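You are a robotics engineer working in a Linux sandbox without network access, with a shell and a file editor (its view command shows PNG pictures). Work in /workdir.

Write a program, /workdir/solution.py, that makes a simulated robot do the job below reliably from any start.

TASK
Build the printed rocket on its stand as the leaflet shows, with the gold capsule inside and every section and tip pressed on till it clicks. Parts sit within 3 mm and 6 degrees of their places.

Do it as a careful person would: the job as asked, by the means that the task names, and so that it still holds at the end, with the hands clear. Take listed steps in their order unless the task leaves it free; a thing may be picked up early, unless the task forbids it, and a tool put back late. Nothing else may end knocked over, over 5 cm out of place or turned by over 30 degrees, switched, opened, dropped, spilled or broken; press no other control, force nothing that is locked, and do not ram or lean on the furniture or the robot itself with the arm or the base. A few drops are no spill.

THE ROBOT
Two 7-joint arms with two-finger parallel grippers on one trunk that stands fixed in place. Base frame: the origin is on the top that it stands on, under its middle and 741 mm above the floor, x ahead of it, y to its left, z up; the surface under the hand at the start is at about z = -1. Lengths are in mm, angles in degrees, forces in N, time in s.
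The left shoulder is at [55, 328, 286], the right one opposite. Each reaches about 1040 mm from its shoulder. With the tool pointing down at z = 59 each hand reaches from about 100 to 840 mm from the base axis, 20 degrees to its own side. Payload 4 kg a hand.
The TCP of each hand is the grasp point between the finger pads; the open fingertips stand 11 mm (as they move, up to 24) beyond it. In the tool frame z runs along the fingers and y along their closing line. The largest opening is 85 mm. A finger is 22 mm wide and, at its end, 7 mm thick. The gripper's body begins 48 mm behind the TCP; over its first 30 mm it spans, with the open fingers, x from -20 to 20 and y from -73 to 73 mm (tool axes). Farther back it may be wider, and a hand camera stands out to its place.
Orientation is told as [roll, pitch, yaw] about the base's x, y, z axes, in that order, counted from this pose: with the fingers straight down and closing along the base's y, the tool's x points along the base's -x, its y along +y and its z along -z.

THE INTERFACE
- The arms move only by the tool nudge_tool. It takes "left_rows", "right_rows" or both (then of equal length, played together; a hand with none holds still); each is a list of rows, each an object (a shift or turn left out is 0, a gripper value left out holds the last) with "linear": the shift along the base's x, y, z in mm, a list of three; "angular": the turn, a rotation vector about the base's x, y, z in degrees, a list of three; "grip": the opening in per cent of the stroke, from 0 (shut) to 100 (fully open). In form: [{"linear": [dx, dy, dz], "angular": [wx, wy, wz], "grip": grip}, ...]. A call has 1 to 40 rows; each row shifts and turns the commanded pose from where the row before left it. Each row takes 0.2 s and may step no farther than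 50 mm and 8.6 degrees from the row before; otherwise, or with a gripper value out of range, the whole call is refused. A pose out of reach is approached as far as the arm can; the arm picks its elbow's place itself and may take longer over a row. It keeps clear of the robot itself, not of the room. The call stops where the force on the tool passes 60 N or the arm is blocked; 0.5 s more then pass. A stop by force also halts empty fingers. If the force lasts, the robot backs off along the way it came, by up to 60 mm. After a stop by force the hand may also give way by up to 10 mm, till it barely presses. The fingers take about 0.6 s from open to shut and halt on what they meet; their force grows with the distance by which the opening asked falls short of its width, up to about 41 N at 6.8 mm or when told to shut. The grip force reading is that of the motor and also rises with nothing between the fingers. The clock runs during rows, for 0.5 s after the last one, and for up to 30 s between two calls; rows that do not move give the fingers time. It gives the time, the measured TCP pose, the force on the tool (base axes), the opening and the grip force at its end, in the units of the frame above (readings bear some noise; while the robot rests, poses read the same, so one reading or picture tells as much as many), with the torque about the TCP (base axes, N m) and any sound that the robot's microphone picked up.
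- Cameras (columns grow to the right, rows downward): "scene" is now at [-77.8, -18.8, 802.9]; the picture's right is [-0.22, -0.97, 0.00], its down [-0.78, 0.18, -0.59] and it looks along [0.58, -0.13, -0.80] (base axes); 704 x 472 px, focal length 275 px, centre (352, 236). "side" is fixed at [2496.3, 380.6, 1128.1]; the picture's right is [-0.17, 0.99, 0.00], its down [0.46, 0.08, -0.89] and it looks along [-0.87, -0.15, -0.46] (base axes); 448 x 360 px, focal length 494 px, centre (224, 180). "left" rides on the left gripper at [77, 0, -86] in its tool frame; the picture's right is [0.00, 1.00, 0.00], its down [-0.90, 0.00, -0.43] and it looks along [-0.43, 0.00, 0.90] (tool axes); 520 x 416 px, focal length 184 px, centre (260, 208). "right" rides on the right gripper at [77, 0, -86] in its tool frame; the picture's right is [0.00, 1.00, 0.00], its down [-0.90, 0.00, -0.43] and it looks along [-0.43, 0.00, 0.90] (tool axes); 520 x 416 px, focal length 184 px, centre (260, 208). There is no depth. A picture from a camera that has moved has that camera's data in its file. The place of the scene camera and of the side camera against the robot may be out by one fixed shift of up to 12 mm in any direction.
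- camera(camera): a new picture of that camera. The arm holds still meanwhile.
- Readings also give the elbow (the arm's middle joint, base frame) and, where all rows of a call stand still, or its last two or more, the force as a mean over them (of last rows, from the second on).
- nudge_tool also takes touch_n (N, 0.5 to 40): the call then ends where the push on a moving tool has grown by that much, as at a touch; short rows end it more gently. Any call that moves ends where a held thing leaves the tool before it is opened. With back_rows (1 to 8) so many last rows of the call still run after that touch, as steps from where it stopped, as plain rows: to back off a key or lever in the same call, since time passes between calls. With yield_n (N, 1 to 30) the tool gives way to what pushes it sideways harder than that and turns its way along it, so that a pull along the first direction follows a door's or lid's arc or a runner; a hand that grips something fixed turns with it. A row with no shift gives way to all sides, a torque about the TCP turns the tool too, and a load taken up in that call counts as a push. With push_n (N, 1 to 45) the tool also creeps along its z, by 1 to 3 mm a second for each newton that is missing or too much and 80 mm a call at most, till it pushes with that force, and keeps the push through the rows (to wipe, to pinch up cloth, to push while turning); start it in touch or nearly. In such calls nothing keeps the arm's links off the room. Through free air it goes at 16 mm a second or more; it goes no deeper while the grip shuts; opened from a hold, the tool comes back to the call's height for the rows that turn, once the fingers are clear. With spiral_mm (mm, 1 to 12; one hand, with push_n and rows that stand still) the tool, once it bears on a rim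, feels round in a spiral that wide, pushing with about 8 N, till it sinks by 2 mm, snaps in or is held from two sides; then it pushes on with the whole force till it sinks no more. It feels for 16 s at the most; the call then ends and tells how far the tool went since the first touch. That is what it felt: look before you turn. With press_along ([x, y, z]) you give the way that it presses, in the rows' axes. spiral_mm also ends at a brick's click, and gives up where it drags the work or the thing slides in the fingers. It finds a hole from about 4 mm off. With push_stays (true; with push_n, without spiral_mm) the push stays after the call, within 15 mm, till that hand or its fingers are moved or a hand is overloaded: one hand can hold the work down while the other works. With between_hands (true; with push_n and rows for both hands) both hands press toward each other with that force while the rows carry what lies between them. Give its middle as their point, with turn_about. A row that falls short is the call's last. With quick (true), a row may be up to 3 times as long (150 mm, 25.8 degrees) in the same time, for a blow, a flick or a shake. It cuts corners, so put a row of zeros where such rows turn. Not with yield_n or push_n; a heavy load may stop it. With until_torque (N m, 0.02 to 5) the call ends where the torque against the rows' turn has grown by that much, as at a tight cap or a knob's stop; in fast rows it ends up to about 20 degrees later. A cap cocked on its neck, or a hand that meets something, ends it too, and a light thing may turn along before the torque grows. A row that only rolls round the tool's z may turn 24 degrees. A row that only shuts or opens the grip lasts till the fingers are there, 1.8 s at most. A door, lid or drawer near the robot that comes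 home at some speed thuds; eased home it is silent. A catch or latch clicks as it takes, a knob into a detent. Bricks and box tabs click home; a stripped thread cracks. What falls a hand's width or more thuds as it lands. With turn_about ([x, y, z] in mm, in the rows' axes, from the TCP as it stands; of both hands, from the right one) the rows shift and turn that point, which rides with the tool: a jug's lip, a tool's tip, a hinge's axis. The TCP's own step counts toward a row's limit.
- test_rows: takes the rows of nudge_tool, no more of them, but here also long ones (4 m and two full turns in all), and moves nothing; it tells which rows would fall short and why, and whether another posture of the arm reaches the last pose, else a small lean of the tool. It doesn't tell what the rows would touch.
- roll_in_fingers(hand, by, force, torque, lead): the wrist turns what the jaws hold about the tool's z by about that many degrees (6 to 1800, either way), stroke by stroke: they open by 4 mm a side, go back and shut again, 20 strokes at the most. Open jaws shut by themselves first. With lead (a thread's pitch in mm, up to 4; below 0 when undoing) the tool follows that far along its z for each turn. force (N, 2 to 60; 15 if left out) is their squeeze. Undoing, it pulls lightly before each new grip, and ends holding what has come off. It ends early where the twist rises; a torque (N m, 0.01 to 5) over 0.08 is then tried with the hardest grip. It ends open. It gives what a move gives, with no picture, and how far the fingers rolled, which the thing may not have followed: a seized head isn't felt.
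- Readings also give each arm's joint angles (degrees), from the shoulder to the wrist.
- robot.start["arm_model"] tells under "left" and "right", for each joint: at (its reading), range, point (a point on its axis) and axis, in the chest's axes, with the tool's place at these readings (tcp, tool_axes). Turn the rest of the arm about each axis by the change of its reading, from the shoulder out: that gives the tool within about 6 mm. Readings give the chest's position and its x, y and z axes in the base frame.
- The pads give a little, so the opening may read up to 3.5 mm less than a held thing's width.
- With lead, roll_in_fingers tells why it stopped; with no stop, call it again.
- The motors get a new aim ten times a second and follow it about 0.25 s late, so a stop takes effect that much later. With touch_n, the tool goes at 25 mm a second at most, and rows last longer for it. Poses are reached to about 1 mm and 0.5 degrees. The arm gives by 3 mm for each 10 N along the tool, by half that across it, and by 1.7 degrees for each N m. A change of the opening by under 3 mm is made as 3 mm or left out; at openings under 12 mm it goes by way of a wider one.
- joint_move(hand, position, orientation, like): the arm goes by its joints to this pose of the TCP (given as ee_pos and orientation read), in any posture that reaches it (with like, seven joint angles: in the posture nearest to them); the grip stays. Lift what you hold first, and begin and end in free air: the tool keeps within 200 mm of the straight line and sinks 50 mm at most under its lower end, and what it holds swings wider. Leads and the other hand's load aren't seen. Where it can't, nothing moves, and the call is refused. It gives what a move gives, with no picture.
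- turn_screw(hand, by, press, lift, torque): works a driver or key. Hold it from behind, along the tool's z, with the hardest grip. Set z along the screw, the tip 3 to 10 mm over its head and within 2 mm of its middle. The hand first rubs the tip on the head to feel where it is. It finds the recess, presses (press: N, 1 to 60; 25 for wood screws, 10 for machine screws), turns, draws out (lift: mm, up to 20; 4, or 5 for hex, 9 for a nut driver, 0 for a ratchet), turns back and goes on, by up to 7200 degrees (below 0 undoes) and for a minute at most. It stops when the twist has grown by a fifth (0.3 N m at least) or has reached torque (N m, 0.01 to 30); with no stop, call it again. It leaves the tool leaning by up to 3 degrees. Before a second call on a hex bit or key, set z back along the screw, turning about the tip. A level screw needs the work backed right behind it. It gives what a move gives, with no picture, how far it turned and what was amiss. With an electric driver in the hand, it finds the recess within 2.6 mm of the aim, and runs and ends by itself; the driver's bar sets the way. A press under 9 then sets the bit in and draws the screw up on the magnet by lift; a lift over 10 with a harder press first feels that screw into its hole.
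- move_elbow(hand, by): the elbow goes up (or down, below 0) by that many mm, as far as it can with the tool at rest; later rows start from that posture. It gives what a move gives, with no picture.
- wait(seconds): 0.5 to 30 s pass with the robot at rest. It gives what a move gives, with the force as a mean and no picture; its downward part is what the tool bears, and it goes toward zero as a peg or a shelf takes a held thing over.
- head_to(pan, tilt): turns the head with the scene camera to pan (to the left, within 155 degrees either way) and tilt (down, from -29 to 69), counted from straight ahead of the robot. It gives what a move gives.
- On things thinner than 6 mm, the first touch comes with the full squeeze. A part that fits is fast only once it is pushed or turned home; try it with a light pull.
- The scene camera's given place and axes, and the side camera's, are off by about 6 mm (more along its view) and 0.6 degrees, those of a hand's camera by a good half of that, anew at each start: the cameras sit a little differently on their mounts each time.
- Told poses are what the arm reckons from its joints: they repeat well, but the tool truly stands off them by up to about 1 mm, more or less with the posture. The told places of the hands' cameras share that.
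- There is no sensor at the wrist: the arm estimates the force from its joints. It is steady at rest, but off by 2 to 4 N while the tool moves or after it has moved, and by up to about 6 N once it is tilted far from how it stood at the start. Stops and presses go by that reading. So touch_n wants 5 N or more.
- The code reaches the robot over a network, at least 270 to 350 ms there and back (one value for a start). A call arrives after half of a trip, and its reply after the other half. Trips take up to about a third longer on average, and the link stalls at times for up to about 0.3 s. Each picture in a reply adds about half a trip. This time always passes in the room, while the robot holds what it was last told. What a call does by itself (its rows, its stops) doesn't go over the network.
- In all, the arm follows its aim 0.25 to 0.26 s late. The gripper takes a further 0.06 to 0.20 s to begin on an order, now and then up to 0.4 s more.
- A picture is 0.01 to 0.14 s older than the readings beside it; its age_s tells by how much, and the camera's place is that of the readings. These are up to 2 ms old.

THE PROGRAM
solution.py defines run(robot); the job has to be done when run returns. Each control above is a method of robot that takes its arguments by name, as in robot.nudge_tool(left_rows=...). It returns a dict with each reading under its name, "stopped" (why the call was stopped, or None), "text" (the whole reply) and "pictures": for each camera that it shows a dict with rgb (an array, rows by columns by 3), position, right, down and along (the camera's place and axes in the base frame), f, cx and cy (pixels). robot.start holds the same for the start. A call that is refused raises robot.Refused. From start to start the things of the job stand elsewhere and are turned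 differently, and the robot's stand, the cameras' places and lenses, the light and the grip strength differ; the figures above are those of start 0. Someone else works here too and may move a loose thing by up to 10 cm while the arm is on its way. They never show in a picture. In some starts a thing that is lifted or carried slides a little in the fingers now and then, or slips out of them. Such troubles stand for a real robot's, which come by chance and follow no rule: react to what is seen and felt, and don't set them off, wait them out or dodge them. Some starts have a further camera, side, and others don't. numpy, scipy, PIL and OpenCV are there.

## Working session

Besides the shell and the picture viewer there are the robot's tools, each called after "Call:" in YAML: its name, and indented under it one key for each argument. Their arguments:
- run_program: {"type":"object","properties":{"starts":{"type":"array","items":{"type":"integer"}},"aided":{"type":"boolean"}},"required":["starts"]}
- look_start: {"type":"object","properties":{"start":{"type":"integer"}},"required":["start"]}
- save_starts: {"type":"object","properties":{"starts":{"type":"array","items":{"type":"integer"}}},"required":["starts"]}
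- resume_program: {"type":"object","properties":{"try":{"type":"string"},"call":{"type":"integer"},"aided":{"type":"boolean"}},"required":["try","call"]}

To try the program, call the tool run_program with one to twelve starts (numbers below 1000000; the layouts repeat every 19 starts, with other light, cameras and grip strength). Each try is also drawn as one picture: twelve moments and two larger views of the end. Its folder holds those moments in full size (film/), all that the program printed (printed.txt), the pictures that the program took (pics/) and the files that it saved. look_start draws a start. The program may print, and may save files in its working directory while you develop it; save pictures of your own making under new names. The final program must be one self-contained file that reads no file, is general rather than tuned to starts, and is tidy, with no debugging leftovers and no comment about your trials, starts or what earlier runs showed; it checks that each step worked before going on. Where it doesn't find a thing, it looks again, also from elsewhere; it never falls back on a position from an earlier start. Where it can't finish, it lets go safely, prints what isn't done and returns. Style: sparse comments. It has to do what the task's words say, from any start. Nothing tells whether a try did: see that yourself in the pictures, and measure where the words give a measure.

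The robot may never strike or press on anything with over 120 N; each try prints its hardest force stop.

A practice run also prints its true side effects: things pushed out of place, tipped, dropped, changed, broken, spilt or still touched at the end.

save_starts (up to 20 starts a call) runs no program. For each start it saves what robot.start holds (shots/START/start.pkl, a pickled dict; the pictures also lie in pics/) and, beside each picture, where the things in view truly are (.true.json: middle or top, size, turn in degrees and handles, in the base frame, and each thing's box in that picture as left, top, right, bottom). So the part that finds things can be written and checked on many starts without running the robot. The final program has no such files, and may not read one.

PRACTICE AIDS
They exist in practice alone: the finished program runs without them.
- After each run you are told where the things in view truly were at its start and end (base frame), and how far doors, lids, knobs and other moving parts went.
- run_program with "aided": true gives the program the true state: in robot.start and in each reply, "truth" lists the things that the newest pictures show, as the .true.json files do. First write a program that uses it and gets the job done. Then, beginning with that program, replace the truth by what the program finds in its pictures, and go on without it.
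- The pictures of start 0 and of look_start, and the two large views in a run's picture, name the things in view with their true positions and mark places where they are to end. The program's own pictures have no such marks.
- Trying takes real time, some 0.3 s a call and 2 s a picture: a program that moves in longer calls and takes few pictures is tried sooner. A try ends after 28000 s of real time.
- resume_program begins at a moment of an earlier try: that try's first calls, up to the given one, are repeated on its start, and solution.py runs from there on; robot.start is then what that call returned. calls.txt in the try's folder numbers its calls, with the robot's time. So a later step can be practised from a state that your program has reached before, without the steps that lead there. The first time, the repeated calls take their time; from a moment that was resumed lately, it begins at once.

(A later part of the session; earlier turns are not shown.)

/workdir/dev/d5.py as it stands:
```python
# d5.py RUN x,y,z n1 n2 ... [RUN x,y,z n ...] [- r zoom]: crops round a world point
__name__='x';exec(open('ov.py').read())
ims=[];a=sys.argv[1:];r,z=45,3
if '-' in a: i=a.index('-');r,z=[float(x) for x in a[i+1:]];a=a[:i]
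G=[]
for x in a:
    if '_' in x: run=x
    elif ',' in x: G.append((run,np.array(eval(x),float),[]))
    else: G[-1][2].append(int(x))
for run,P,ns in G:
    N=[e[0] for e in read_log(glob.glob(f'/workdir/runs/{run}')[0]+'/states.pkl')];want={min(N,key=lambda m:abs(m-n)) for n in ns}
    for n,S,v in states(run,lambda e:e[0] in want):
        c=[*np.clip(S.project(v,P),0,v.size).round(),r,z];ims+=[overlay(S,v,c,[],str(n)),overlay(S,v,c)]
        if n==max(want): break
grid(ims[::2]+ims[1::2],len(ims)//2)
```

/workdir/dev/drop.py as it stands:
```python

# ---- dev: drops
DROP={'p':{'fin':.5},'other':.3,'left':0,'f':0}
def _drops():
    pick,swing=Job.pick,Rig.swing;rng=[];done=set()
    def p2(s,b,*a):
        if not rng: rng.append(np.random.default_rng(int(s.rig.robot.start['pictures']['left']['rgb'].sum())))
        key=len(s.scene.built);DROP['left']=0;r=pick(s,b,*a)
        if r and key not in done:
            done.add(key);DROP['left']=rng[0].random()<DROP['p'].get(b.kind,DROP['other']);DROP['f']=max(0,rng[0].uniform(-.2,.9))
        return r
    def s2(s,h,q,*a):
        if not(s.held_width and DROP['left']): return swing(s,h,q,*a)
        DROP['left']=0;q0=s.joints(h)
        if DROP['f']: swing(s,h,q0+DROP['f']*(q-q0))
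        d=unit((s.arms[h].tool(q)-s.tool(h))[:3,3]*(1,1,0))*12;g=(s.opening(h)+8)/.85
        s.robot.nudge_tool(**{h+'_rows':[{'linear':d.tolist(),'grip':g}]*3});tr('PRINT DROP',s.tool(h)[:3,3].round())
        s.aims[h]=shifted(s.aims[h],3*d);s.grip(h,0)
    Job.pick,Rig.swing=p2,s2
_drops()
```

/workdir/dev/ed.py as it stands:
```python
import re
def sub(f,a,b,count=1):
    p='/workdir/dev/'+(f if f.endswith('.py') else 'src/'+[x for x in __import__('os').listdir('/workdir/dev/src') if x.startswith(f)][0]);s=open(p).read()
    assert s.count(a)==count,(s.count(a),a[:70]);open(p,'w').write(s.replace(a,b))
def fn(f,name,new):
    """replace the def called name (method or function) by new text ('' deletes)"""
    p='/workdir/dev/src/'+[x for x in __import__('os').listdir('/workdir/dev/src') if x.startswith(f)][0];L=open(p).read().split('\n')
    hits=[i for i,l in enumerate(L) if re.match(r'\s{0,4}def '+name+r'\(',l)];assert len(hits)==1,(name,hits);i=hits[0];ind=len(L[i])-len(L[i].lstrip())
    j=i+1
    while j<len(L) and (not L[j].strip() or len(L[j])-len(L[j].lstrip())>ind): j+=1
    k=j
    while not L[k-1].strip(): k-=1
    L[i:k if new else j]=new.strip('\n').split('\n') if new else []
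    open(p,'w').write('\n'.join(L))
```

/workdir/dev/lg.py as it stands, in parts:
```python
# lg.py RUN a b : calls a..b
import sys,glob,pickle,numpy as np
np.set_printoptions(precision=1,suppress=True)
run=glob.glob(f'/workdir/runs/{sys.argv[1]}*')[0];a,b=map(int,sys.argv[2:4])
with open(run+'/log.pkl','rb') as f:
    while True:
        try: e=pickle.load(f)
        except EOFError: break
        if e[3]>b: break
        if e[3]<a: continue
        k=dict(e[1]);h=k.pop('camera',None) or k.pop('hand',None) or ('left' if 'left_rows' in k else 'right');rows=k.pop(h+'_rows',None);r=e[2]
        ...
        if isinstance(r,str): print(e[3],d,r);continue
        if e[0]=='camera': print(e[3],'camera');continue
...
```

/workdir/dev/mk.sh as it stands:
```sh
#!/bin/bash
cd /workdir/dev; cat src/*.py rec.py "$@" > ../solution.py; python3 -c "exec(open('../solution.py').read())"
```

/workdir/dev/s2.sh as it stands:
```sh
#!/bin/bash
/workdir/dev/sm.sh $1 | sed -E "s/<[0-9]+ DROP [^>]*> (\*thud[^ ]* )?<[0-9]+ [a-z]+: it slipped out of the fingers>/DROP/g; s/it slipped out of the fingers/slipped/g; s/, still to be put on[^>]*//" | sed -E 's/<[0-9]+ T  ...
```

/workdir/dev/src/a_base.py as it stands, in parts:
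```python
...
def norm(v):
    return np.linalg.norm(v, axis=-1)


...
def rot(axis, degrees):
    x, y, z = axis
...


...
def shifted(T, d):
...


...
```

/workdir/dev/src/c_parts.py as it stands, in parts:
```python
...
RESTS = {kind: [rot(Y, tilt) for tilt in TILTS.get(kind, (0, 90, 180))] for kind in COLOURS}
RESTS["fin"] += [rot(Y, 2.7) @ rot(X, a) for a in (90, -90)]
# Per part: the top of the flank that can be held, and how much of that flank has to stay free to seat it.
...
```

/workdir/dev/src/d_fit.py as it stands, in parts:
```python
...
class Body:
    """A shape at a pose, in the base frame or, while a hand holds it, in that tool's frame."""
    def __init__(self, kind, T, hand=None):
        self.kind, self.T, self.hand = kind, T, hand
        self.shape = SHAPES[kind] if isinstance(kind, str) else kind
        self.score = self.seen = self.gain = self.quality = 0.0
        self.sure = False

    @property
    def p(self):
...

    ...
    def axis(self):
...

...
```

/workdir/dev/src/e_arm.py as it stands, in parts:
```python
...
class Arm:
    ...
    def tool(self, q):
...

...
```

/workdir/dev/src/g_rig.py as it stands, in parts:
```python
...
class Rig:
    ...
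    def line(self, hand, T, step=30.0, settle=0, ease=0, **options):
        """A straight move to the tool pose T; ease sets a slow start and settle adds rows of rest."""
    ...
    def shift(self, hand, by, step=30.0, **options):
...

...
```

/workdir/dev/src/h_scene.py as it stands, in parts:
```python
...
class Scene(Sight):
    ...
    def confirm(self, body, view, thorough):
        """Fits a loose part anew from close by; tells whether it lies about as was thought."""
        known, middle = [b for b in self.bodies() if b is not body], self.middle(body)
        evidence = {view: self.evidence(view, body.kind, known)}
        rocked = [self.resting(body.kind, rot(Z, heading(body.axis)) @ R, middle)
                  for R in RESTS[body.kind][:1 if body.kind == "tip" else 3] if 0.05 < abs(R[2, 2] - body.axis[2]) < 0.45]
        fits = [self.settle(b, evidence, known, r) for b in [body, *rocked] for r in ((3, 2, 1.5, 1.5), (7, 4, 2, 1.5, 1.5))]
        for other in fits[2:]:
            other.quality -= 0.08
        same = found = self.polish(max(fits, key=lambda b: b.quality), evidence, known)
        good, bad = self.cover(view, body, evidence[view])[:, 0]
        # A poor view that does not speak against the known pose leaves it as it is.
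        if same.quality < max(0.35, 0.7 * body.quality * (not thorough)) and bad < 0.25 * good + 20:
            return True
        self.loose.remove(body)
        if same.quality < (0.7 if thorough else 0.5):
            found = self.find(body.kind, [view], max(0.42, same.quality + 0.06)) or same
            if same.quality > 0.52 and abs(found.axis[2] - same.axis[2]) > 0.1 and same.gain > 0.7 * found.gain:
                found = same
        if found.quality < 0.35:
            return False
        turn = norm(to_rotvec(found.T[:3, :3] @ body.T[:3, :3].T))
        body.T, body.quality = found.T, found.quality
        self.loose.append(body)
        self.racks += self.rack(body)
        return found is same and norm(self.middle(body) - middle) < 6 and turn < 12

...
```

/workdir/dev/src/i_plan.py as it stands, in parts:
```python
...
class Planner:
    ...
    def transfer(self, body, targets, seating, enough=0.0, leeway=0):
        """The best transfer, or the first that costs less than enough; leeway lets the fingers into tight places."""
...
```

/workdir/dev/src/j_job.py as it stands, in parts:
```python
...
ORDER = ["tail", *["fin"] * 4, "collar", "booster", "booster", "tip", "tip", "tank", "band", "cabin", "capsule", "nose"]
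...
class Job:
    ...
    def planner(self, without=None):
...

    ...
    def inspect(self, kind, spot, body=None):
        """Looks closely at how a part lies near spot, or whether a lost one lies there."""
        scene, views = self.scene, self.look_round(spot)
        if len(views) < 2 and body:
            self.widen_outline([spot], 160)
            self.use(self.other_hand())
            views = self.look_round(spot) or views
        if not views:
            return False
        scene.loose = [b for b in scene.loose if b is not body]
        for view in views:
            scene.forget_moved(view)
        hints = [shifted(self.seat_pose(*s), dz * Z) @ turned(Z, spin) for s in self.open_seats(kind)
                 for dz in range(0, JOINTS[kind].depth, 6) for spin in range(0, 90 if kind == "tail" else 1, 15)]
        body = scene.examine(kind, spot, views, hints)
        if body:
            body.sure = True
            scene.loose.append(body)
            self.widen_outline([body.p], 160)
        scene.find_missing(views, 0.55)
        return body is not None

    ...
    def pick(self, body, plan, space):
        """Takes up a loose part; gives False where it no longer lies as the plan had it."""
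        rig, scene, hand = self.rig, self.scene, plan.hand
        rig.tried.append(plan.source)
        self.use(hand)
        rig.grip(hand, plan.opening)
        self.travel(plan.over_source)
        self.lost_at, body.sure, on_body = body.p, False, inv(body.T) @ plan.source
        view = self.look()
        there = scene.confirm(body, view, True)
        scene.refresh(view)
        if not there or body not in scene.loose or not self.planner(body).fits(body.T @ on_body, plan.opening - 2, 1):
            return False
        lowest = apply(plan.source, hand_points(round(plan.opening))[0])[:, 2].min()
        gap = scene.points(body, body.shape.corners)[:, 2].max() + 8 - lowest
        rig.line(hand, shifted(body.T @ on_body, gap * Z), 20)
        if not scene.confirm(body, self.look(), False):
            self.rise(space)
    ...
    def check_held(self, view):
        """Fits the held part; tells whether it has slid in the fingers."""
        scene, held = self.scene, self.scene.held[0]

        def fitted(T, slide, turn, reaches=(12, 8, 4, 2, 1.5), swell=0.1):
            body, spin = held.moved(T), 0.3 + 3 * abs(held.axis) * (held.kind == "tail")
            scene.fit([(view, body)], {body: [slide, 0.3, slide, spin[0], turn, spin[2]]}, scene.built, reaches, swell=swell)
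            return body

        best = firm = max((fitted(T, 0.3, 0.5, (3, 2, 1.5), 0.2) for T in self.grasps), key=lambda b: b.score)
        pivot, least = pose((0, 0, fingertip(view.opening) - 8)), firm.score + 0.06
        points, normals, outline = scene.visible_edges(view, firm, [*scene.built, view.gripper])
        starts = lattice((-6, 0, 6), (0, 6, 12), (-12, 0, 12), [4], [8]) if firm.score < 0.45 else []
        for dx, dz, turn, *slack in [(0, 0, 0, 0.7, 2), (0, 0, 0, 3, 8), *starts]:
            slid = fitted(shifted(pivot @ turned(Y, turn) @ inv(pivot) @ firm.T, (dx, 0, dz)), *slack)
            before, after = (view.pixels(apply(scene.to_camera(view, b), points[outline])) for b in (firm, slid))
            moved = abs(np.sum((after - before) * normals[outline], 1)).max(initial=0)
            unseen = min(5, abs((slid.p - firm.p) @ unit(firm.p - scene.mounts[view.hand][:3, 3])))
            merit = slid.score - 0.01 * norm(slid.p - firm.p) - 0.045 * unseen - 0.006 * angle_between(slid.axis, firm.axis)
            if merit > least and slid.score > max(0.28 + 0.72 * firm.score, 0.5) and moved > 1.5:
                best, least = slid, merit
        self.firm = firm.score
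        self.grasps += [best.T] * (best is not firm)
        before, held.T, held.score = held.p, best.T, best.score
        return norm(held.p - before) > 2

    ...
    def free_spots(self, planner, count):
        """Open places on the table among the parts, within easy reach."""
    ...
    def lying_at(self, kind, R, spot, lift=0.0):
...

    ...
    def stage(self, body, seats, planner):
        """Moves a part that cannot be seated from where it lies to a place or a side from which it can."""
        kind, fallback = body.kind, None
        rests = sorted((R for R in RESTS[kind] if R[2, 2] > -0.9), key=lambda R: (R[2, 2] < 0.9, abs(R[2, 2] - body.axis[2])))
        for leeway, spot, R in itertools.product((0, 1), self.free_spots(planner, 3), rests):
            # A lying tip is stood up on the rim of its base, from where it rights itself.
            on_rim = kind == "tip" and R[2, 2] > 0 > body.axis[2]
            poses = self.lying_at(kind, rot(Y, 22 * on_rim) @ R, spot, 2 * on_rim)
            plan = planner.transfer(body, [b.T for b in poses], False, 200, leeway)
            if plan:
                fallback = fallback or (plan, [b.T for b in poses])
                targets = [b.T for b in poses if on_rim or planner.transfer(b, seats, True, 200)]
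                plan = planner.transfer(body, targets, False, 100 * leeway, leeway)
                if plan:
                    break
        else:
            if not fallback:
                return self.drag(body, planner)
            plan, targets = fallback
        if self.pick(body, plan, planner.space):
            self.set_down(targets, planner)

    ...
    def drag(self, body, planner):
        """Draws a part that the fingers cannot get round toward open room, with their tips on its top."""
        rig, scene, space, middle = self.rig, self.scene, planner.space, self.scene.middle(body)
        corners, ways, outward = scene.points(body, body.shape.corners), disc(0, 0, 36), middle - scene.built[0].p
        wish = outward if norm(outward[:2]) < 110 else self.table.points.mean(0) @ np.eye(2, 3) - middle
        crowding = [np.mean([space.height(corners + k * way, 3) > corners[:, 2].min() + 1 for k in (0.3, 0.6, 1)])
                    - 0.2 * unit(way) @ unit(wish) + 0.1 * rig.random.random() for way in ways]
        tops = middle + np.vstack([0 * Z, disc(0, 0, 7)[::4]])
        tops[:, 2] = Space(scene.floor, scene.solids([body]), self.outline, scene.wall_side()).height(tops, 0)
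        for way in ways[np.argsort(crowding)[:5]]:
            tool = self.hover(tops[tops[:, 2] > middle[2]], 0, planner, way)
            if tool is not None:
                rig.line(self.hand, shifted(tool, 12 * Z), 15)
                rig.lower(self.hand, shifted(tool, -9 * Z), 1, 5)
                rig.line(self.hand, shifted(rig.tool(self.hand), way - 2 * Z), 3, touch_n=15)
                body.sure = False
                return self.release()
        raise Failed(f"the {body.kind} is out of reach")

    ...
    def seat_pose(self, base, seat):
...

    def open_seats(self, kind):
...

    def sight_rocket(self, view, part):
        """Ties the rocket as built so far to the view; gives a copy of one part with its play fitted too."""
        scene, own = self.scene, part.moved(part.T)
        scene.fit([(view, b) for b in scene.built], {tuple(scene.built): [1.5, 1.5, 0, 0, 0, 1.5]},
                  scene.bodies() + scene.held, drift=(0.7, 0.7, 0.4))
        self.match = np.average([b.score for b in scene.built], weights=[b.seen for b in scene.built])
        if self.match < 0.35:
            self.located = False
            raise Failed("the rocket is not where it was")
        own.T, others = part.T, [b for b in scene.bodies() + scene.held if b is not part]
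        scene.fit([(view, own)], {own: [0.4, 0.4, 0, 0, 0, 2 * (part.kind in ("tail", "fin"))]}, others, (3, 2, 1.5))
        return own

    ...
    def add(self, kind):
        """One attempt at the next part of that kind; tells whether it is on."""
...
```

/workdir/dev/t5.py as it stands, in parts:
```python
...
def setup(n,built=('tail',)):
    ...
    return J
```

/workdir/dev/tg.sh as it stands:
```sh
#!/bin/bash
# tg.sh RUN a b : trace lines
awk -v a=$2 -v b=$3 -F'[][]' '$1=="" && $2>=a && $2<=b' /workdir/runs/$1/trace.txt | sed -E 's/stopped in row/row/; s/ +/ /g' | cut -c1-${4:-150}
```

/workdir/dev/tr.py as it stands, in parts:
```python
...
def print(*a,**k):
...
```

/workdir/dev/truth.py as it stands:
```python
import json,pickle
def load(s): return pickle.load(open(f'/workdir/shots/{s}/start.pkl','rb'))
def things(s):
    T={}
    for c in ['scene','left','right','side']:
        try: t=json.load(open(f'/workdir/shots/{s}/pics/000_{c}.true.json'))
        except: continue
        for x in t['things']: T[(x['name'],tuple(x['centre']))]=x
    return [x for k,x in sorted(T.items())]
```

```bash
cd /workdir/dev; cat > t6.py <<'EOF'
exec(open('t5.py').read())
n=int(sys.argv[1]);J=setup(n,[]);S=J.scene;print('scale',S.scale);seen=set()
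for k in ORDER:
    b0=[b for b in S.loose if b.kind==k][0];S.loose.remove(b0)
    if k not in seen and (len(sys.argv)<3 or k in sys.argv):
        seen.add(k);P=J.planner(b0);spot=J.free_spots(P,1)[0];seats=[J.seat_pose(*s) for s in J.open_seats(k)]
        for R in RESTS[k]:
            if R[2,2]>.99: continue
            L=J.lying_at(k,R,spot)[::2];up=[b.T for b in J.lying_at(k,np.eye(3) if R[2,2]>-.9 else rot(Y,90),spot)]
            f=lambda p:round(p.cost) if p else '-'
            print(k,R[2].round(1),*[f'{f(P.transfer(b,seats,True,200))}/{f(P.transfer(b,up,False,200))}' for b in L],flush=True)
    S.built.append(Body(k,J.seat_pose(*J.open_seats(k)[0])))
EOF
export OMP_NUM_THREADS=1; python3 - <<'EOF'
from truth import things
print([(n,round([t for t in things(n) if t['name']=='rocket stand'][0]['size'][0]/124,2)) for n in range(19)])
EOF
(python3 t6.py 1 > o1.txt 2>&1 &  python3 t6.py 3 > o2.txt 2>&1; wait); paste o1.txt o2.txt
```

```text
[(0, 1.08), (1, 1.08), (2, 0.97), (3, 0.98), (4, 1.05), (5, 1.06), (6, 1.0), (7, 0.94), (8, 1.0), (9, 0.98), (10, 1.06), (11, 0.98), (12, 1.03), (13, 1.06), (14, 0.99), (15, 1.06), (16, 0.99), (17, 0.93), (18, 1.03)]
scale 1.0806451612903225	scale 0.9758064516129032
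tail [-1.  0.  0.] 121/120 133/- -/- -/- 157/155 154/153	tail [-1.  0.  0.] 141/150 -/- -/- 152/170 -/- 131/143
tail [-0.  0. -1.] -/- -/- -/-	tail [-0.  0. -1.] -/- -/- -/-
fin [1. 0. 0.] -/- 134/- 110/97 98/90 -/- -/-	fin [1. 0. 0.] 135/143 -/- 108/113 -/- -/- -/-
fin [-0.  1.  0.] -/168 -/129 -/- -/- -/- -/-	fin [-0.  1.  0.] -/- -/155 -/- -/- -/- -/-
fin [-0. -1.  0.] -/- -/- -/- -/167 -/129 -/132	fin [-0. -1.  0.] -/- -/- -/- -/- -/153 -/-
collar [-1.   0.   0.2] 86/84 121/116 -/- -/- 100/142 91/89	collar [-1.   0.   0.2] 105/138 -/- 192/- 116/124 -/- 93/97
collar [-1.  0.  0.] 99/100 171/- -/- -/- 114/163 104/105	collar [-1.  0.  0.] 134/- -/- -/- 130/148 -/- 105/114
collar [-0.  0. -1.] -/88	collar [-0.  0. -1.] -/107
booster [-1.  0.  0.] 118/92 175/187 -/- -/- 124/172 121/97	booster [-1.  0.  0.] -/- -/- -/- -/137 -/- -/106
booster [-0.  0. -1.] -/93	booster [-0.  0. -1.] -/109
tip [-0.9  0.  -0.4] 150/- -/- -/- -/- 213/- 157/-	tip [-0.9  0.  -0.4] -/- -/- -/- -/- -/- 164/-
tip [-1.   0.  -0.1] 115/- 212/- -/- -/- 140/- 120/-	tip [-1.   0.  -0.1] -/- -/- -/- 157/- -/- 123/-
tank [-1.  0.  0.] 92/89 165/185 -/- -/- 109/143 97/94	tank [-1.  0.  0.] 129/196 -/- 205/217 126/133 -/- 98/102
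tank [-0.  0. -1.] -/86	tank [-0.  0. -1.] -/102
band [-1.   0.   0.2] 86/84 121/116 -/- -/- 100/142 92/89	band [-1.   0.   0.2] 105/138 -/- 192/- 116/124 -/- 93/97
band [-1.  0.  0.] 99/100 171/- -/- -/- 114/163 104/105	band [-1.  0.  0.] 134/- -/- -/- 130/148 -/- 105/114
band [-0.  0. -1.] -/88	band [-0.  0. -1.] -/107
cabin [-1.  0.  0.] 93/93 167/- -/- -/- 108/148 98/98	cabin [-1.  0.  0.] 112/197 -/- 200/217 123/140 -/- 99/106
cabin [-0.  0. -1.] -/86	cabin [-0.  0. -1.] -/101
capsule [-1.  0.  0.] -/114 -/- -/- -/- -/- -/119	capsule [-1.  0.  0.] -/- -/- -/- -/- -/- -/141
nose [-1.  0. -0.] 97/98 169/188 -/- 113/- 118/152 100/102	nose [-1.  0. -0.] 115/- -/- 195/- 127/144 205/- 102/109
nose [-0.9  0.  -0.4] 128/- -/- -/- -/- 184/- 133/-	nose [-0.9  0.  -0.4] 198/- -/- -/- -/- -/- 136/-
```

```bash
cd /workdir/dev; cat > x1.py <<'EOF'
from ed import *
sub('c',"""RESTS["fin"] +=""","""RESTS["tail"][1] = rot(Y, 90) @ rot(Z, 45)
RESTS["fin"] +=""")
sub('j',"""                targets = [b.T for b in poses if on_rim or planner.transfer(b, seats, True, 200)]
""","""                upright = [b.T for b in self.lying_at(kind, np.eye(3), spot) if max(R[2, 2], body.axis[2]) < 0.9]
                targets = [b.T for b in poses
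                           if on_rim or planner.transfer(b, seats, True, 200) or planner.transfer(b, upright, False, 200)]
""")
EOF
python3 x1.py; ./tg.sh 037_start42 615 700 120 | grep -E "inspect|lower"; python3 lg.py 037_start42 634 641 40 | cut -c1-170;  ./tg.sh 037_start25 137 320 130 | grep -E "confirm -> F|pick -> F|\] pick|inspect" | cut -c1-105; python3 d5.py 037_start42 660,222,18 618 622 625 - 100 1.8
```

```text
[627] inspect -> True nose [637.1 237.8 30.1] yaw 146.4 tilt 113.0 q0.68
[638] lower -> short 7.0 off [0.6 0.5] at [661.4 233.3 68.3] F [-0.9 -0.6 0.1] op 0.0 t 1353 row 6 (left hand): the forc
[649] inspect -> True nose [636.4 237.9 30.1] yaw 145.9 tilt 113.0 q0.68
[655] lower -> short 7.8 off [0.2 0.5] at [660.2 233.2 69.1] F [ 0.2 -0.5 -0.8] op 0.0 t 1402 row 5 (left hand): the for
[671] inspect -> True nose [636.4 237.9 30. ] yaw 145.7 tilt 113.0 q0.64
[677] lower -> short 7.7 off [0.2 0.6] at [660.1 233.3 68.9] F [ 1.9 -1. 0.6] op 0.0 t 1458 row 6 (left hand): the force
[690] inspect -> True nose [636.3 237.8 30. ] yaw 146.0 tilt 113.0 q0.63
[696] lower -> short 7.9 off [0.2 0.4] at [660.1 233. 69.1] F [ 0.5 -2. 1.5] op 0.0 t 1512 row 5 (left hand): the force 
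634 l joint_move [-134.  -51. -104.   80.  -45.   79.   42.] -> [578.0, 259.3, 212.0] F [-0.7, -0.1, -0.8] op 0.0  
635 l joint_move [-153.  -58. -125.   68.  -54.   77.  102.] -> [660.4, 233.1, 113.1] F [0.2, -1.2, -0.4] op 0.0  
636 l 3r [  0.    0.  -31.6] g  -> [660.3, 233.4, 81.8] F [-0.1, -0.4, -0.4] op 0.0  
637 l 22r [  0.   0. -21.] g touch_n=5 -> [661.0, 233.0, 68.7] F [0.2, -1.6, 0.9] op 0.0  row 17 (left hand): F changed by as much
638 l 9r [-0.2 -0.2 -7.4] g touch_n=5 -> [661.4, 233.3, 68.3] F [-0.9, -0.6, 0.1] op 0.0  row 6 (left hand): F changed by as much 
639 l 13r [36.  0. -2.] g touch_n=15 -> [697.3, 232.6, 65.7] F [0.1, -0.7, -0.8] op 0.0  
640 l 1r [0 0 0] g16.47058823529412  -> [697.2, 232.7, 65.3] F [-0.61, -0.63, -0.7] op 14.1  
641 l 5r [ 0.   0.  46.8] g  -> [697.4, 232.6, 111.9] F [-0.3, 0.1, -1.3] op 14.1  
[137] pick fin [238. -47.5 16.8] yaw 2.1 tilt 92.6 q0.66 left cost 171 lean 40/52 w 46.5
[155] confirm -> False fin [242.9 -34.1 2.1] yaw -86.8 tilt 90.0 q0.71
[155] pick -> False at [261.4 -69.8 112.6] F [ 0.5 0.9 -0.4] op 59.2 t 360 
[164] inspect -> True fin [240.2 -90.4 13.9] yaw -0.8 tilt 108.3 q0.67 | fin [238.3 -46.1 14. ] yaw 1.9 t
[164] pick fin [238.3 -46.1 14. ] yaw 1.9 tilt 90.2 q0.68 left cost 149 lean 38/52 w 46.5
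[168] confirm -> False fin [242.9 -35.1 2.1] yaw -86.3 tilt 90.0 q0.69
[168] pick -> False at [262.5 -68.4 111.2] F [1.1 1.2 0.8] op 58.5 t 403 
[178] inspect -> True fin [240.2 -90.4 13.9] yaw -0.8 tilt 108.3 q0.67 | fin [238.1 -46. 14.3] yaw 2.0 ti
[178] pick fin [238.1 -46. 14.3] yaw 2.0 tilt 90.2 q0.67 left cost 173 lean 38/52 w 46.5
[182] confirm -> False fin [242.8 -35.1 2.1] yaw -86.5 tilt 90.0 q0.71
[182] pick -> False at [261.7 -68.4 111.4] F [ 0. 0.6 -0.4] op 59.2 t 447 
[192] inspect -> True fin [240.2 -90.4 13.9] yaw -0.8 tilt 108.3 q0.67 | fin [238.2 -46.2 14.4] yaw 1.9 t
[192] pick fin [238.2 -46.2 14.4] yaw 1.9 tilt 90.4 q0.68 left cost 214 lean 38/52 w 46.5
[202] pick -> True at [262.1 -68.9 110.6] F [-0.4 0.9 -1. ] op 46.2 t 502 
[221] inspect -> True fin [240.2 -90.4 13.9] yaw -0.8 tilt 108.3 q0.67 | fin [ 465.2 -295.1 0.3] yaw 31.2
[221] pick fin [ 465.2 -295.1 0.3] yaw 31.2 tilt 90.0 q0.73 right cost 169 lean 30/60 w 46.5
[229] confirm -> False fin [ 465.1 -294.6 2.1] yaw 31.3 tilt 90.0 q0.69
[229] pick -> False at [ 497.3 -301.2 112.9] F [-0.1 0.6 -0.8] op 59.6 t 586 
[240] inspect -> True fin [240.2 -90.4 13.9] yaw -0.8 tilt 108.3 q0.67 | fin [ 465.1 -294.5 1.9] yaw 30.8
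[240] pick fin [ 465.1 -294.5 1.9] yaw 30.8 tilt 90.0 q0.64 right cost 126 lean 53/38 w 46.5
[250] pick -> True at [ 498.8 -304.3 110. ] F [-1.1 0.7 -1.9] op 46.2 t 640 
[258] pick fin [141.6 140.1 -2.1] yaw -120.0 tilt 0.0 q0.00 right cost 33 lean 0/0 w 4.0
[268] pick -> True at [130.2 119.9 127.7] F [ 0.3 -0.7 -1.4] op 4.1 t 678 
[279] pick fin [240.2 -90.4 13.9] yaw -0.8 tilt 108.3 q0.67 right cost 75 lean 5/15 w 46.5
[282] confirm -> False fin [240.7 -90.7 2.1] yaw -0.6 tilt 90.0 q0.60
[282] pick -> False at [ 262.5 -103.1 125.6] F [ 0.1 -0.1 -2. ] op 59.2 t 705 
[292] inspect -> True fin [241.3 -91.4 6.3] yaw -1.4 tilt 95.5 q0.64 cpu 6
[292] pick fin [241.3 -91.4 6.3] yaw -1.4 tilt 95.5 q0.64 left cost 190 lean 43/52 w 46.5
[299] confirm -> False fin [240.5 -91.5 2.1] yaw -0.1 tilt 90.0 q0.51
[299] pick -> False at [ 263. -116.3 112.5] F [-0.3 2.1 -1.3] op 54.0 t 758 
[308] inspect -> True fin [240.9 -90.2 2.2] yaw -1.4 tilt 90.0 q0.65
[308] pick fin [240.9 -90.2 2.2] yaw -1.4 tilt 90.0 q0.65 left cost 172 lean 38/52 w 46.5
[318] pick -> True at [ 264.4 -114.6 111.6] F [ 0.4 1.7 -1. ] op 46.6 t 805 
```

View /workdir/dev/a.png

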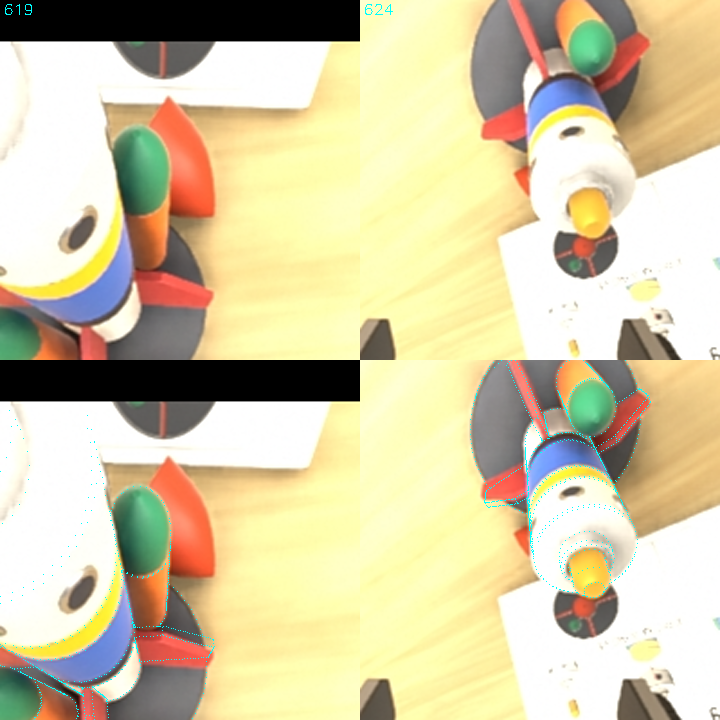

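```bash
cd /workdir/dev; python3 d5.py 037_start20 624,-12,50 475 516 - 130 1.5
```

```text
(no output)
```

View /workdir/dev/a.png

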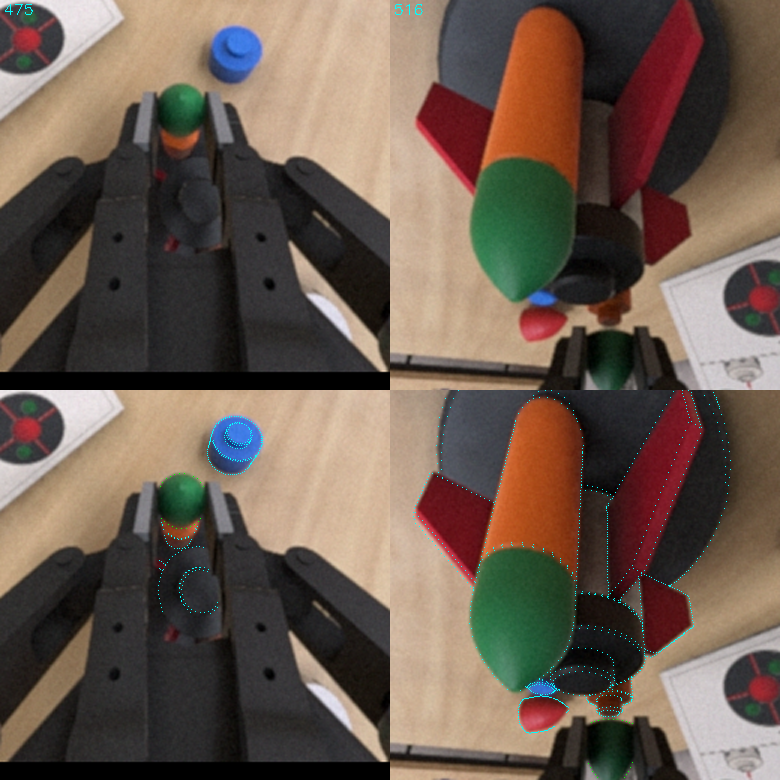

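```bash
cd /workdir/dev; cat > x1.py <<'EOF'
from ed import *
sub('j',"""        self.match = np.average([b.score for b in scene.built], weights=[b.seen for b in scene.built])
        if self.match < 0.35:
""","""        self.match = np.average([b.score for b in scene.built], weights=[b.seen for b in scene.built])
        if sum(b.seen * (0.35 - b.score) for b in scene.built) > 30:
""")
sub('j',"""                rig.line(self.hand, shifted(rig.tool(self.hand), way - 2 * Z), 3, touch_n=15)
""","""                rig.shift(self.hand, -3 * Z, 1.5)
                rig.shift(self.hand, way - 2 * Z, 3, touch_n=20)
""")
sub('h',"        return found is same and norm(","        return norm(")
sub('d',"        self.sure = False\n","        self.sure = self.inspected = False\n")
sub('j',"""            body.sure = True
            scene.loose.append(body)
            self.widen""","""            body.sure = body.inspected = True
            scene.loose.append(body)
            self.widen""")
sub('j',"scene.confirm(body, view, True)","scene.confirm(body, view, not body.inspected)")
EOF
python3 x1.py; sed -i "s/DROP={'p':{'fin':.5},'other':.3/DROP={'p':{'fin':.2,'capsule':.6,'nose':.5},'other':.35/" drop.py; ./mk.sh tr.py drop.py; export OMP_NUM_THREADS=1; cat two.sh; python3 t6.py 3 tail
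```

```text
#!/bin/bash
export OMP_NUM_THREADS=1; cd /workdir/dev
timeout 560 python3 t3.py $1 0 2 4 6 8 10 12 14 16 18 > o1.txt 2>&1 &
timeout 560 python3 t3.py $1 1 3 5 7 9 11 13 15 17 > o2.txt 2>&1; wait; cat o1.txt o2.txt | uniq | grep -v "^ "
scale 0.9758064516129032
tail [-0.7  0.7  0. ] 138/- -/- -/- 127/127 -/- 102/102
tail [-0.  0. -1.] -/- -/- -/-
```

Call:
run_program:
  starts: [26,27,28,29]
  aided: true

```text
start 26: the program ran to its end; ended at 1972 s after 891 calls; force stops 0; side effects: none; picture: runs/038_start26/film.png
truly, at the start (base frame, mm): rocket stand middle [420.0, 75.0, 14.0], turned 174.0 degrees; tail section middle [93.0, -39.0, 23.0], turned 146.0 degrees; fin middle [262.0, -54.0, 20.0], turned -15.0 degrees; fin middle [273.0, -16.0, 20.0], turned -15.0 degrees; fin middle [283.0, 23.0, 20.0], turned -15.0 degrees; fin middle [293.0, 62.0, 20.0], turned -15.0 degrees; capsule middle [510.0, -40.0, 7.0], turned 90.0 degrees; booster middle [660.0, 200.0, 28.0], turned 98.0 degrees; booster middle [738.0, 104.0, 28.0], turned -25.0 degrees; collar middle [527.0, -99.0, 6.0], turned -54.0 degrees; tank section middle [629.0, -18.0, 16.0], turned 112.0 degrees; band middle [649.0, 98.0, 6.0], turned -67.0 degrees; cabin section middle [588.0, -172.0, 12.0], turned 144.0 degrees; nose cone middle [809.0, -30.0, 15.0], turned 61.0 degrees; booster tip middle [447.0, -66.0, 5.0], turned -45.0 degrees; booster tip middle [484.0, -176.0, 5.0], turned -56.0 degrees
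truly, at the end (base frame, mm): rocket stand middle [420.0, 76.0, 14.0], turned 174.0 degrees; tail section middle [421.0, 76.0, 44.0], turned -6.0 degrees; fin middle [386.0, 80.0, 42.0], turned 174.0 degrees; fin middle [425.0, 110.0, 42.0], turned 84.0 degrees; fin middle [455.0, 72.0, 42.0], turned -6.0 degrees; fin middle [417.0, 41.0, 42.0], turned -96.0 degrees; booster middle [392.0, 53.0, 49.0], turned 121.0 degrees; booster middle [449.0, 98.0, 49.0], turned -151.0 degrees; collar middle [421.0, 76.0, 74.0], turned -90.0 degrees; tank section middle [421.0, 76.0, 97.0], turned 54.0 degrees; band middle [421.0, 76.0, 120.0], turned -58.0 degrees; cabin section middle [421.0, 76.0, 139.0], turned -175.0 degrees; nose cone middle [421.0, 76.0, 174.0], turned -15.0 degrees; booster tip middle [392.0, 53.0, 88.0], turned 171.0 degrees; booster tip middle [449.0, 98.0, 87.0], turned -10.0 degrees; leaflet middle [459.0, 322.0, 133.0], turned 5.0 degrees
The rocket is built.

start 27: the program ran to its end; ended at 1285 s after 641 calls; force stops 0; side effects: none; picture: runs/038_start27/film.png
truly, at the start (base frame, mm): rocket stand middle [524.0, 26.0, 16.0], turned 107.0 degrees; tail section middle [364.0, 68.0, 26.0], turned -142.0 degrees; fin middle [274.0, -31.0, 22.0], turned 26.0 degrees; fin middle [259.0, 0.0, 22.0], turned 26.0 degrees; fin middle [243.0, 32.0, 22.0], turned 26.0 degrees; fin middle [227.0, 63.0, 22.0], turned 26.0 degrees; capsule middle [724.0, -205.0, 9.0], turned 105.0 degrees; booster middle [794.0, -114.0, 31.0], turned -35.0 degrees; booster middle [661.0, -28.0, 31.0], turned -137.0 degrees; collar middle [370.0, -260.0, 7.0], turned -82.0 degrees; tank section middle [647.0, -223.0, 19.0], turned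 -144.0 degrees; band middle [824.0, -42.0, 7.0], turned 67.0 degrees; cabin section middle [368.0, -72.0, 14.0], turned -137.0 degrees; nose cone middle [567.0, -122.0, 17.0], turned -113.0 degrees; booster tip middle [132.0, -132.0, 6.0], turned 83.0 degrees; booster tip middle [164.0, 26.0, 6.0], turned -6.0 degrees
truly, at the end (base frame, mm): rocket stand middle [524.0, 26.0, 16.0], turned 107.0 degrees; tail section middle [524.0, 26.0, 48.0], turned -164.0 degrees; fin middle [514.0, 61.0, 46.0], turned 106.0 degrees; fin middle [534.0, -9.0, 46.0], turned -74.0 degrees; fin middle [560.0, 36.0, 46.0], turned 16.0 degrees; fin middle [489.0, 16.0, 46.0], turned -164.0 degrees; capsule middle [524.0, 26.0, 170.0], turned 121.0 degrees; booster middle [490.0, 44.0, 53.0], turned -81.0 degrees; booster middle [558.0, 7.0, 53.0], turned -71.0 degrees; collar middle [524.0, 26.0, 79.0], turned -126.0 degrees; tank section middle [524.0, 26.0, 104.0], turned -131.0 degrees; band middle [524.0, 26.0, 129.0], turned 83.0 degrees; cabin section middle [524.0, 26.0, 149.0], turned -106.0 degrees; nose cone middle [524.0, 26.0, 186.0], turned -148.0 degrees; booster tip middle [490.0, 44.0, 94.0], turned 140.0 degrees; booster tip middle [558.0, 7.0, 94.0], turned -51.0 degrees
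The rocket is built.

start 28: the program ran to its end; ended at 941 s after 412 calls; force stops 0; side effects: none; picture: runs/038_start28/film.png
truly, at the start (base frame, mm): rocket stand middle [457.0, -4.0, 13.0], turned -83.0 degrees; tail section middle [283.0, -237.0, 23.0], turned -12.0 degrees; fin middle [352.0, -57.0, 20.0], turned 31.0 degrees; fin middle [334.0, -27.0, 20.0], turned 31.0 degrees; fin middle [315.0, 4.0, 20.0], turned 31.0 degrees; fin middle [297.0, 35.0, 20.0], turned 31.0 degrees; capsule middle [654.0, 33.0, 6.0], turned 79.0 degrees; booster middle [453.0, 151.0, 28.0], turned 1.0 degrees; booster middle [842.0, 19.0, 28.0], turned -177.0 degrees; collar middle [394.0, 128.0, 5.0], turned -157.0 degrees; tank section middle [589.0, 62.0, 16.0], turned 142.0 degrees; band middle [667.0, -95.0, 5.0], turned -111.0 degrees; cabin section middle [780.0, 67.0, 11.0], turned -165.0 degrees; nose cone middle [745.0, -6.0, 14.0], turned -68.0 degrees; booster tip middle [518.0, 131.0, 4.0], turned 27.0 degrees; booster tip middle [314.0, -122.0, 4.0], turned 167.0 degrees
truly, at the end (base frame, mm): rocket stand middle [457.0, -4.0, 13.0], turned -83.0 degrees; tail section middle [458.0, -4.0, 44.0], turned -82.0 degrees; fin middle [493.0, 2.0, 43.0], turned 8.0 degrees; fin middle [463.0, -39.0, 43.0], turned -82.0 degrees; fin middle [454.0, 32.0, 43.0], turned 94.0 degrees; fin middle [422.0, -9.0, 43.0], turned -172.0 degrees; booster middle [488.0, -27.0, 50.0], turned -50.0 degrees; booster middle [427.0, 19.0, 50.0], turned -28.0 degrees; collar middle [458.0, -4.0, 76.0], turned 106.0 degrees; tank section middle [589.0, 62.0, 16.0], turned 142.0 degrees; band middle [667.0, -95.0, 5.0], turned -111.0 degrees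; cabin section middle [780.0, 67.0, 11.0], turned -165.0 degrees; nose cone middle [745.0, -6.0, 14.0], turned -68.0 degrees; booster tip middle [544.0, 170.0, 4.0], turned 32.0 degrees; booster tip middle [428.0, 19.0, 91.0], turned -145.0 degrees; fin holder middle [324.0, -12.0, 2.0], turned 31.0 degrees
Not done, still to be put on: tip, tank, band, cabin, capsule, nose

start 29: the program ran to its end; ended at 1126 s after 485 calls; force stops 0; side effects: none; picture: runs/038_start29/film.png
truly, at the start (base frame, mm): rocket stand middle [457.0, -220.0, 20.0], turned -120.0 degrees; tail section middle [571.0, 29.0, 30.0], turned 23.0 degrees; fin middle [115.0, -174.0, 27.0], turned -23.0 degrees; fin middle [129.0, -141.0, 27.0], turned -23.0 degrees; fin middle [143.0, -108.0, 27.0], turned -23.0 degrees; fin middle [157.0, -76.0, 27.0], turned -23.0 degrees; capsule middle [531.0, -29.0, 12.0], turned -120.0 degrees; booster middle [747.0, 58.0, 36.0], turned -111.0 degrees; booster middle [396.0, -40.0, 36.0], turned -9.0 degrees; collar middle [312.0, -271.0, 11.0], turned -4.0 degrees; tank section middle [459.0, 30.0, 23.0], turned -113.0 degrees; band middle [335.0, -38.0, 11.0], turned -152.0 degrees; cabin section middle [833.0, -80.0, 17.0], turned 54.0 degrees; nose cone middle [687.0, -30.0, 21.0], turned 165.0 degrees; booster tip middle [290.0, -200.0, 9.0], turned 178.0 degrees; booster tip middle [207.0, 80.0, 9.0], turned 151.0 degrees
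truly, at the end (base frame, mm): rocket stand middle [457.0, -220.0, 20.0], turned -120.0 degrees; tail section middle [458.0, -220.0, 53.0], turned -30.0 degrees; fin middle [424.0, -201.0, 52.0], turned 150.0 degrees; fin middle [477.0, -187.0, 52.0], turned 60.0 degrees; fin middle [492.0, -240.0, 52.0], turned -30.0 degrees; fin middle [100.0, 150.0, 3.0], turned -120.0 degrees; capsule middle [531.0, -29.0, 12.0], turned -120.0 degrees; booster middle [747.0, 58.0, 36.0], turned -111.0 degrees; booster middle [396.0, -40.0, 36.0], turned -9.0 degrees; collar middle [312.0, -271.0, 11.0], turned -4.0 degrees; tank section middle [459.0, 30.0, 23.0], turned -113.0 degrees; band middle [335.0, -38.0, 11.0], turned -152.0 degrees; cabin section middle [833.0, -80.0, 17.0], turned 54.0 degrees; nose cone middle [687.0, -30.0, 21.0], turned 165.0 degrees; booster tip middle [290.0, -200.0, 9.0], turned 178.0 degrees; booster tip middle [207.0, 80.0, 9.0], turned 151.0 degrees
Not done, still to be put on: fin, collar, booster, booster, tip, tip, tank, band, cabin, capsule, nose
```

```bash
cd /workdir/dev; ./s2.sh 038
```

```text
== 038_start26
|30:tai R22/23 DROP |44:tai search stage R37/22 REPLAN |57:tai stage R7/38 REPLAN |74:tai stage R22/37 |103:tai R37/60 REPLAN |325:tip R59/55 p19/2.7 *14 p36/1.9 |358:tip R59/55 p19/2.6 *21 p36/3.2 |392:tan R0/0 DROP |407:tan search stage R35/23 |525:cab search R0/0 DROP |552:cab search stage R45/45 SLID |624:cap search <661 capsule: the capsule is not where it seemed to be> |662:cap search stage L0/0 |761:cap stage L60/30 |801:nos stage L20/20 DROP |816:nos search L55/60 <887 The rocket is built.>
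== 038_start27
|71:fin R0/0 <80 fin: slipped> |82:fin search R0/0 <104 T [ 0.1 -1.3  4. ] tilt 0/1 fin> <106 T [-0.2 -0.9  3.5] tilt 0/1 fin> p12/0.0 |185:boo R8/7 DROP |199:boo search R15/15 |240:boo stage R0/0 DROP |254:boo search stage R38/52 |305:tip R54/60 DROP |322:tip search stage drag |342:tip stage R61/33 |371:tip R59/55 p19/2.3 *19 p36/3.9 |414:tip R2/0 p19/2.4 *17 p36/3.2 |445:tan R0/0 SLID |582:nos R40/52 <641 The rocket is built.>
== 038_start28
|134:col R0/0 DROP |148:col search stage R38/52 |190:col R30/60 REPLAN |273:boo R30/30 *thud0 <284 booster: slipped> |286:boo search stage R0/0 |334:tip L59/55 *-2 p19/3.8 p36/0.5 |396:tip stage R1/1 <396 tip: no free way for the left arm> |397:tip stage R1/1 <397 tip: no free way for the left arm> |398:tip stage R1/1 <398 tip: no free way for the left arm> |399:tip stage R1/1 <399 tip: no free way for the left arm> |400:tip stage R1/1 <400 tip: no free way for the left arm> |401:tip stage R1/1 <401 tip: no free way for the left arm> |402:tip stage R31/31 <402 tip: no free way for the left arm> |403:tip stage R31/31 <403 tip: no free way for the left arm> |404:tip stage R31/31 <404 tip: no free way for the left arm> |405:tip stage R31/31 <405 tip: no free way for the left arm> |406:tip stage R1/1 <406 tip: no free way for the left arm> |407:tip stage R31/31 <407 tip: no free way for the left arm> |408:tip stage R1/1 <408 tip: no free way for the left arm> |409:tip stage R31/31 <409 tip: no free way for the left arm> <410 parking: no free way for the left arm> <411 parking: no free way for the left arm> <412 Not done>
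== 038_start29
|33:tai R0/0 DROP |47:tai search R0/0 |80:fin L7/7 <107 T [ 0.2 -0.1  3.8] tilt 0/2 fin> <109 T [0.4 0.3 3.7] tilt 0/2 fin> p12/0.8 |120:fin L15/15 DROP |135:fin search L7/7 <153 fin: slipped> |155:fin search L23/22 |186:fin R37/52 <196 fin: the fingers did not close on the fin as planned> |233:fin stage R15/15 <250 fin: slipped> |253:fin search stage R15/15 REPLAN |271:fin search stage R16/15 |299:fin stage R15/15 |315:fin stage R15/15 |331:fin stage R15/15 |348:fin stage R15/15 |366:fin stage R15/15 |383:fin stage R15/15 |399:fin stage R15/15 |417:fin stage R15/15 |434:fin stage R15/15 |450:fin stage R15/15 |467:fin stage R15/15 <485 Not done>
```

```bash
cd /workdir/dev; cat rp.py; ./tg.sh 038_start28 355 396 150 | grep -v -E "sight_r|check_h"; python3 lg.py 038_start28 1 8 30 | grep " l " | cut -c1-100; python3 lg.py 038_start28 335 396 30 | grep " l joint" | cut -c1-100
```

```text
# replay(run, upto): runs the program on a log and returns the Job as it stands at that call
exec(open('env.py').read())
def replay(run,upto):
    run=glob.glob(f'/workdir/runs/{run}*')[0]
    R=Rec(None,run+'/log.pkl',upto,None);J=Job(R)
    try: J.build()
    except EndOfLog as e: print('END',R.n,e)
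    return J
[372] confirm -> True tip [ 326.6 -120.9 9.4] yaw 13.7 tilt 114.0 q0.89
[374] confirm -> True tip [ 326.8 -120.4 9.4] yaw 14.4 tilt 114.0 q0.89
[375] lower -> short -0.4 off [ 0.2 -0.4] at [ 303.8 -126.8 18.2] F [-2.1 1.3 1.2] op 33.2 t 793 
[378] pick -> True at [ 303.7 -126. 106.5] F [-1.7 -0.4 -1.2] op 21.2 t 797 cpu 3
[384] TRUTH held err [0.6 0.7 0.3] tilt 0/2 booster tip
[386] TRUTH held err [ 0.8 0.5 -0.2] tilt 0/2 booster tip
[387] lower -> short 2.0 off [0.5 0.2] at [411.1 12.1 100.3] F [0.8 0.1 5.3] op 21.2 t 820 
[393] HEARD snap [-0.8, -0.2, -1.5]
[393] push -> 19 sunk 3.8 off [0.3 0.4] at [410.9 12.3 96.5] F [-0.8 -0.2 -1.5] op 21.2 t 830 snap 
[394] push -> 36 sunk 0.5 off [0.4 0.3] at [411. 12.2 96. ] F [-1.7 -0.4 -0.6] op 21.2 t 831 
[396] add =========== tip
[396] stage 
[396] pick tip [537.4 160.3 9.4] yaw -121.5 tilt 114.0 q0.78 right cost 39 lean 1/1 w 21.6
[396] PRINT tip: no free way for the left arm
[396] recover 
2 l 3r [ 0.   0.  63.4] g  -> [168.4, 328.9, 307.5] F [1.5, 1.1, -0.1] op 85.3  
3 l joint_move [  0. -31.   0. 126.   0.  82.  -0.] -> [168.5, 328.9, 307.4] F [1.5, 1.1, 0.0] op 85
351 l joint_move [-59. -26. -69. 100. -18.  82.   7.] -> [311.9, 146.6, 352.8] F [0.9, 2.1, -1.3] op
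352 l joint_move [-113.  -41. -133.   96.  -34.   59.   21.] -> [414.8, 21.1, 125.5] F [-0.9, 0.4, 0
354 l joint_move [-106.  -53. -138.   76.  -16.   73.  -47.] -> [404.1, -30.3, 110.5] F [-1.4, 0.9, 
355 l joint_move [-101.  -64. -146.   55.    5.   85. -118.] -> [402.8, -97.6, 115.8] F [-0.9, 0.3, 
357 l joint_move [-114.  -61. -145.   54.   -9.   93.  -51.] -> [419.6, -49.0, 120.0] F [0.6, 1.3, -
358 l joint_move [-128.  -58. -151.   52.  -18.  100.   14.] -> [433.4, -15.7, 147.9] F [1.2, -0.6, 
359 l joint_move [-144.  -63. -155.   46.  -30.  104.   80.] -> [487.0, 10.0, 119.5] F [1.6, -0.2, -
360 l joint_move [-162.  -68. -163.   41.  -40.  106.  143.] -> [550.0, 51.2, 115.8] F [0.7, 1.9, -1
363 l joint_move [-140.  -56. -162.   33.  -35.  104.  136.] -> [474.6, -132.6, 250.3] F [1.5, 0.7, 
364 l joint_move [-136.  -51.  -93.   31.  -70.   42.  124.] -> [859.1, -1.9, 645.7] F [-0.6, 0.2, -
365 l joint_move [-134.  -49.  -60.   30.  -86.   10.  118.] -> [722.3, 67.5, 992.7] F [0.2, 0.2, -2
366 l joint_move [-132.  -46.  -25.   30. -103.  -22.  112.] -> [385.6, 24.4, 1168.9] F [-0.7, 2.1, 
367 l joint_move [-153.  -77.   20.   70.  -57.  -41.   39.] -> [447.6, -234.8, 830.5] F [-1.2, 2.0,
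368 l joint_move [-146.  -65.   79.   63.  -83.  -68.   37.] -> [380.0, -395.6, 376.3] F [-0.3, 1.0,
369 l joint_move [-139.  -54.  138.   55. -109.  -96.   35.] -> [545.5, -87.8, 260.0] F [-0.1, -0.9,
370 l joint_move [-116.  -49.  162.   89.  -89.  -67.   43.] -> [447.6, -210.4, 191.3] F [-0.3, 1.5,
371 l joint_move [-110.  -60.  146.   93. -100.  -92.   26.] -> [301.4, -124.8, 107.7] F [0.5, -2.1,
379 l joint_move [-130.  -51.  140.  103.  -51.  -49.   25.] -> [325.6, -332.7, 160.4] F [1.5, 2.0, 
380 l joint_move [-150.  -42.  133.  113.   -3.   -6.   24.] -> [208.3, -266.7, 169.5] F [-0.6, 0.8,
381 l joint_move [-148.  -36.  129.   99.   20.   59.   36.] -> [185.9, -89.8, 169.6] F [-1.0, 0.3, 
382 l joint_move [-134.  -50.  141.  111.   83.   86.   24.] -> [410.3, 13.4, 138.3] F [-2.2, 0.4, -
```

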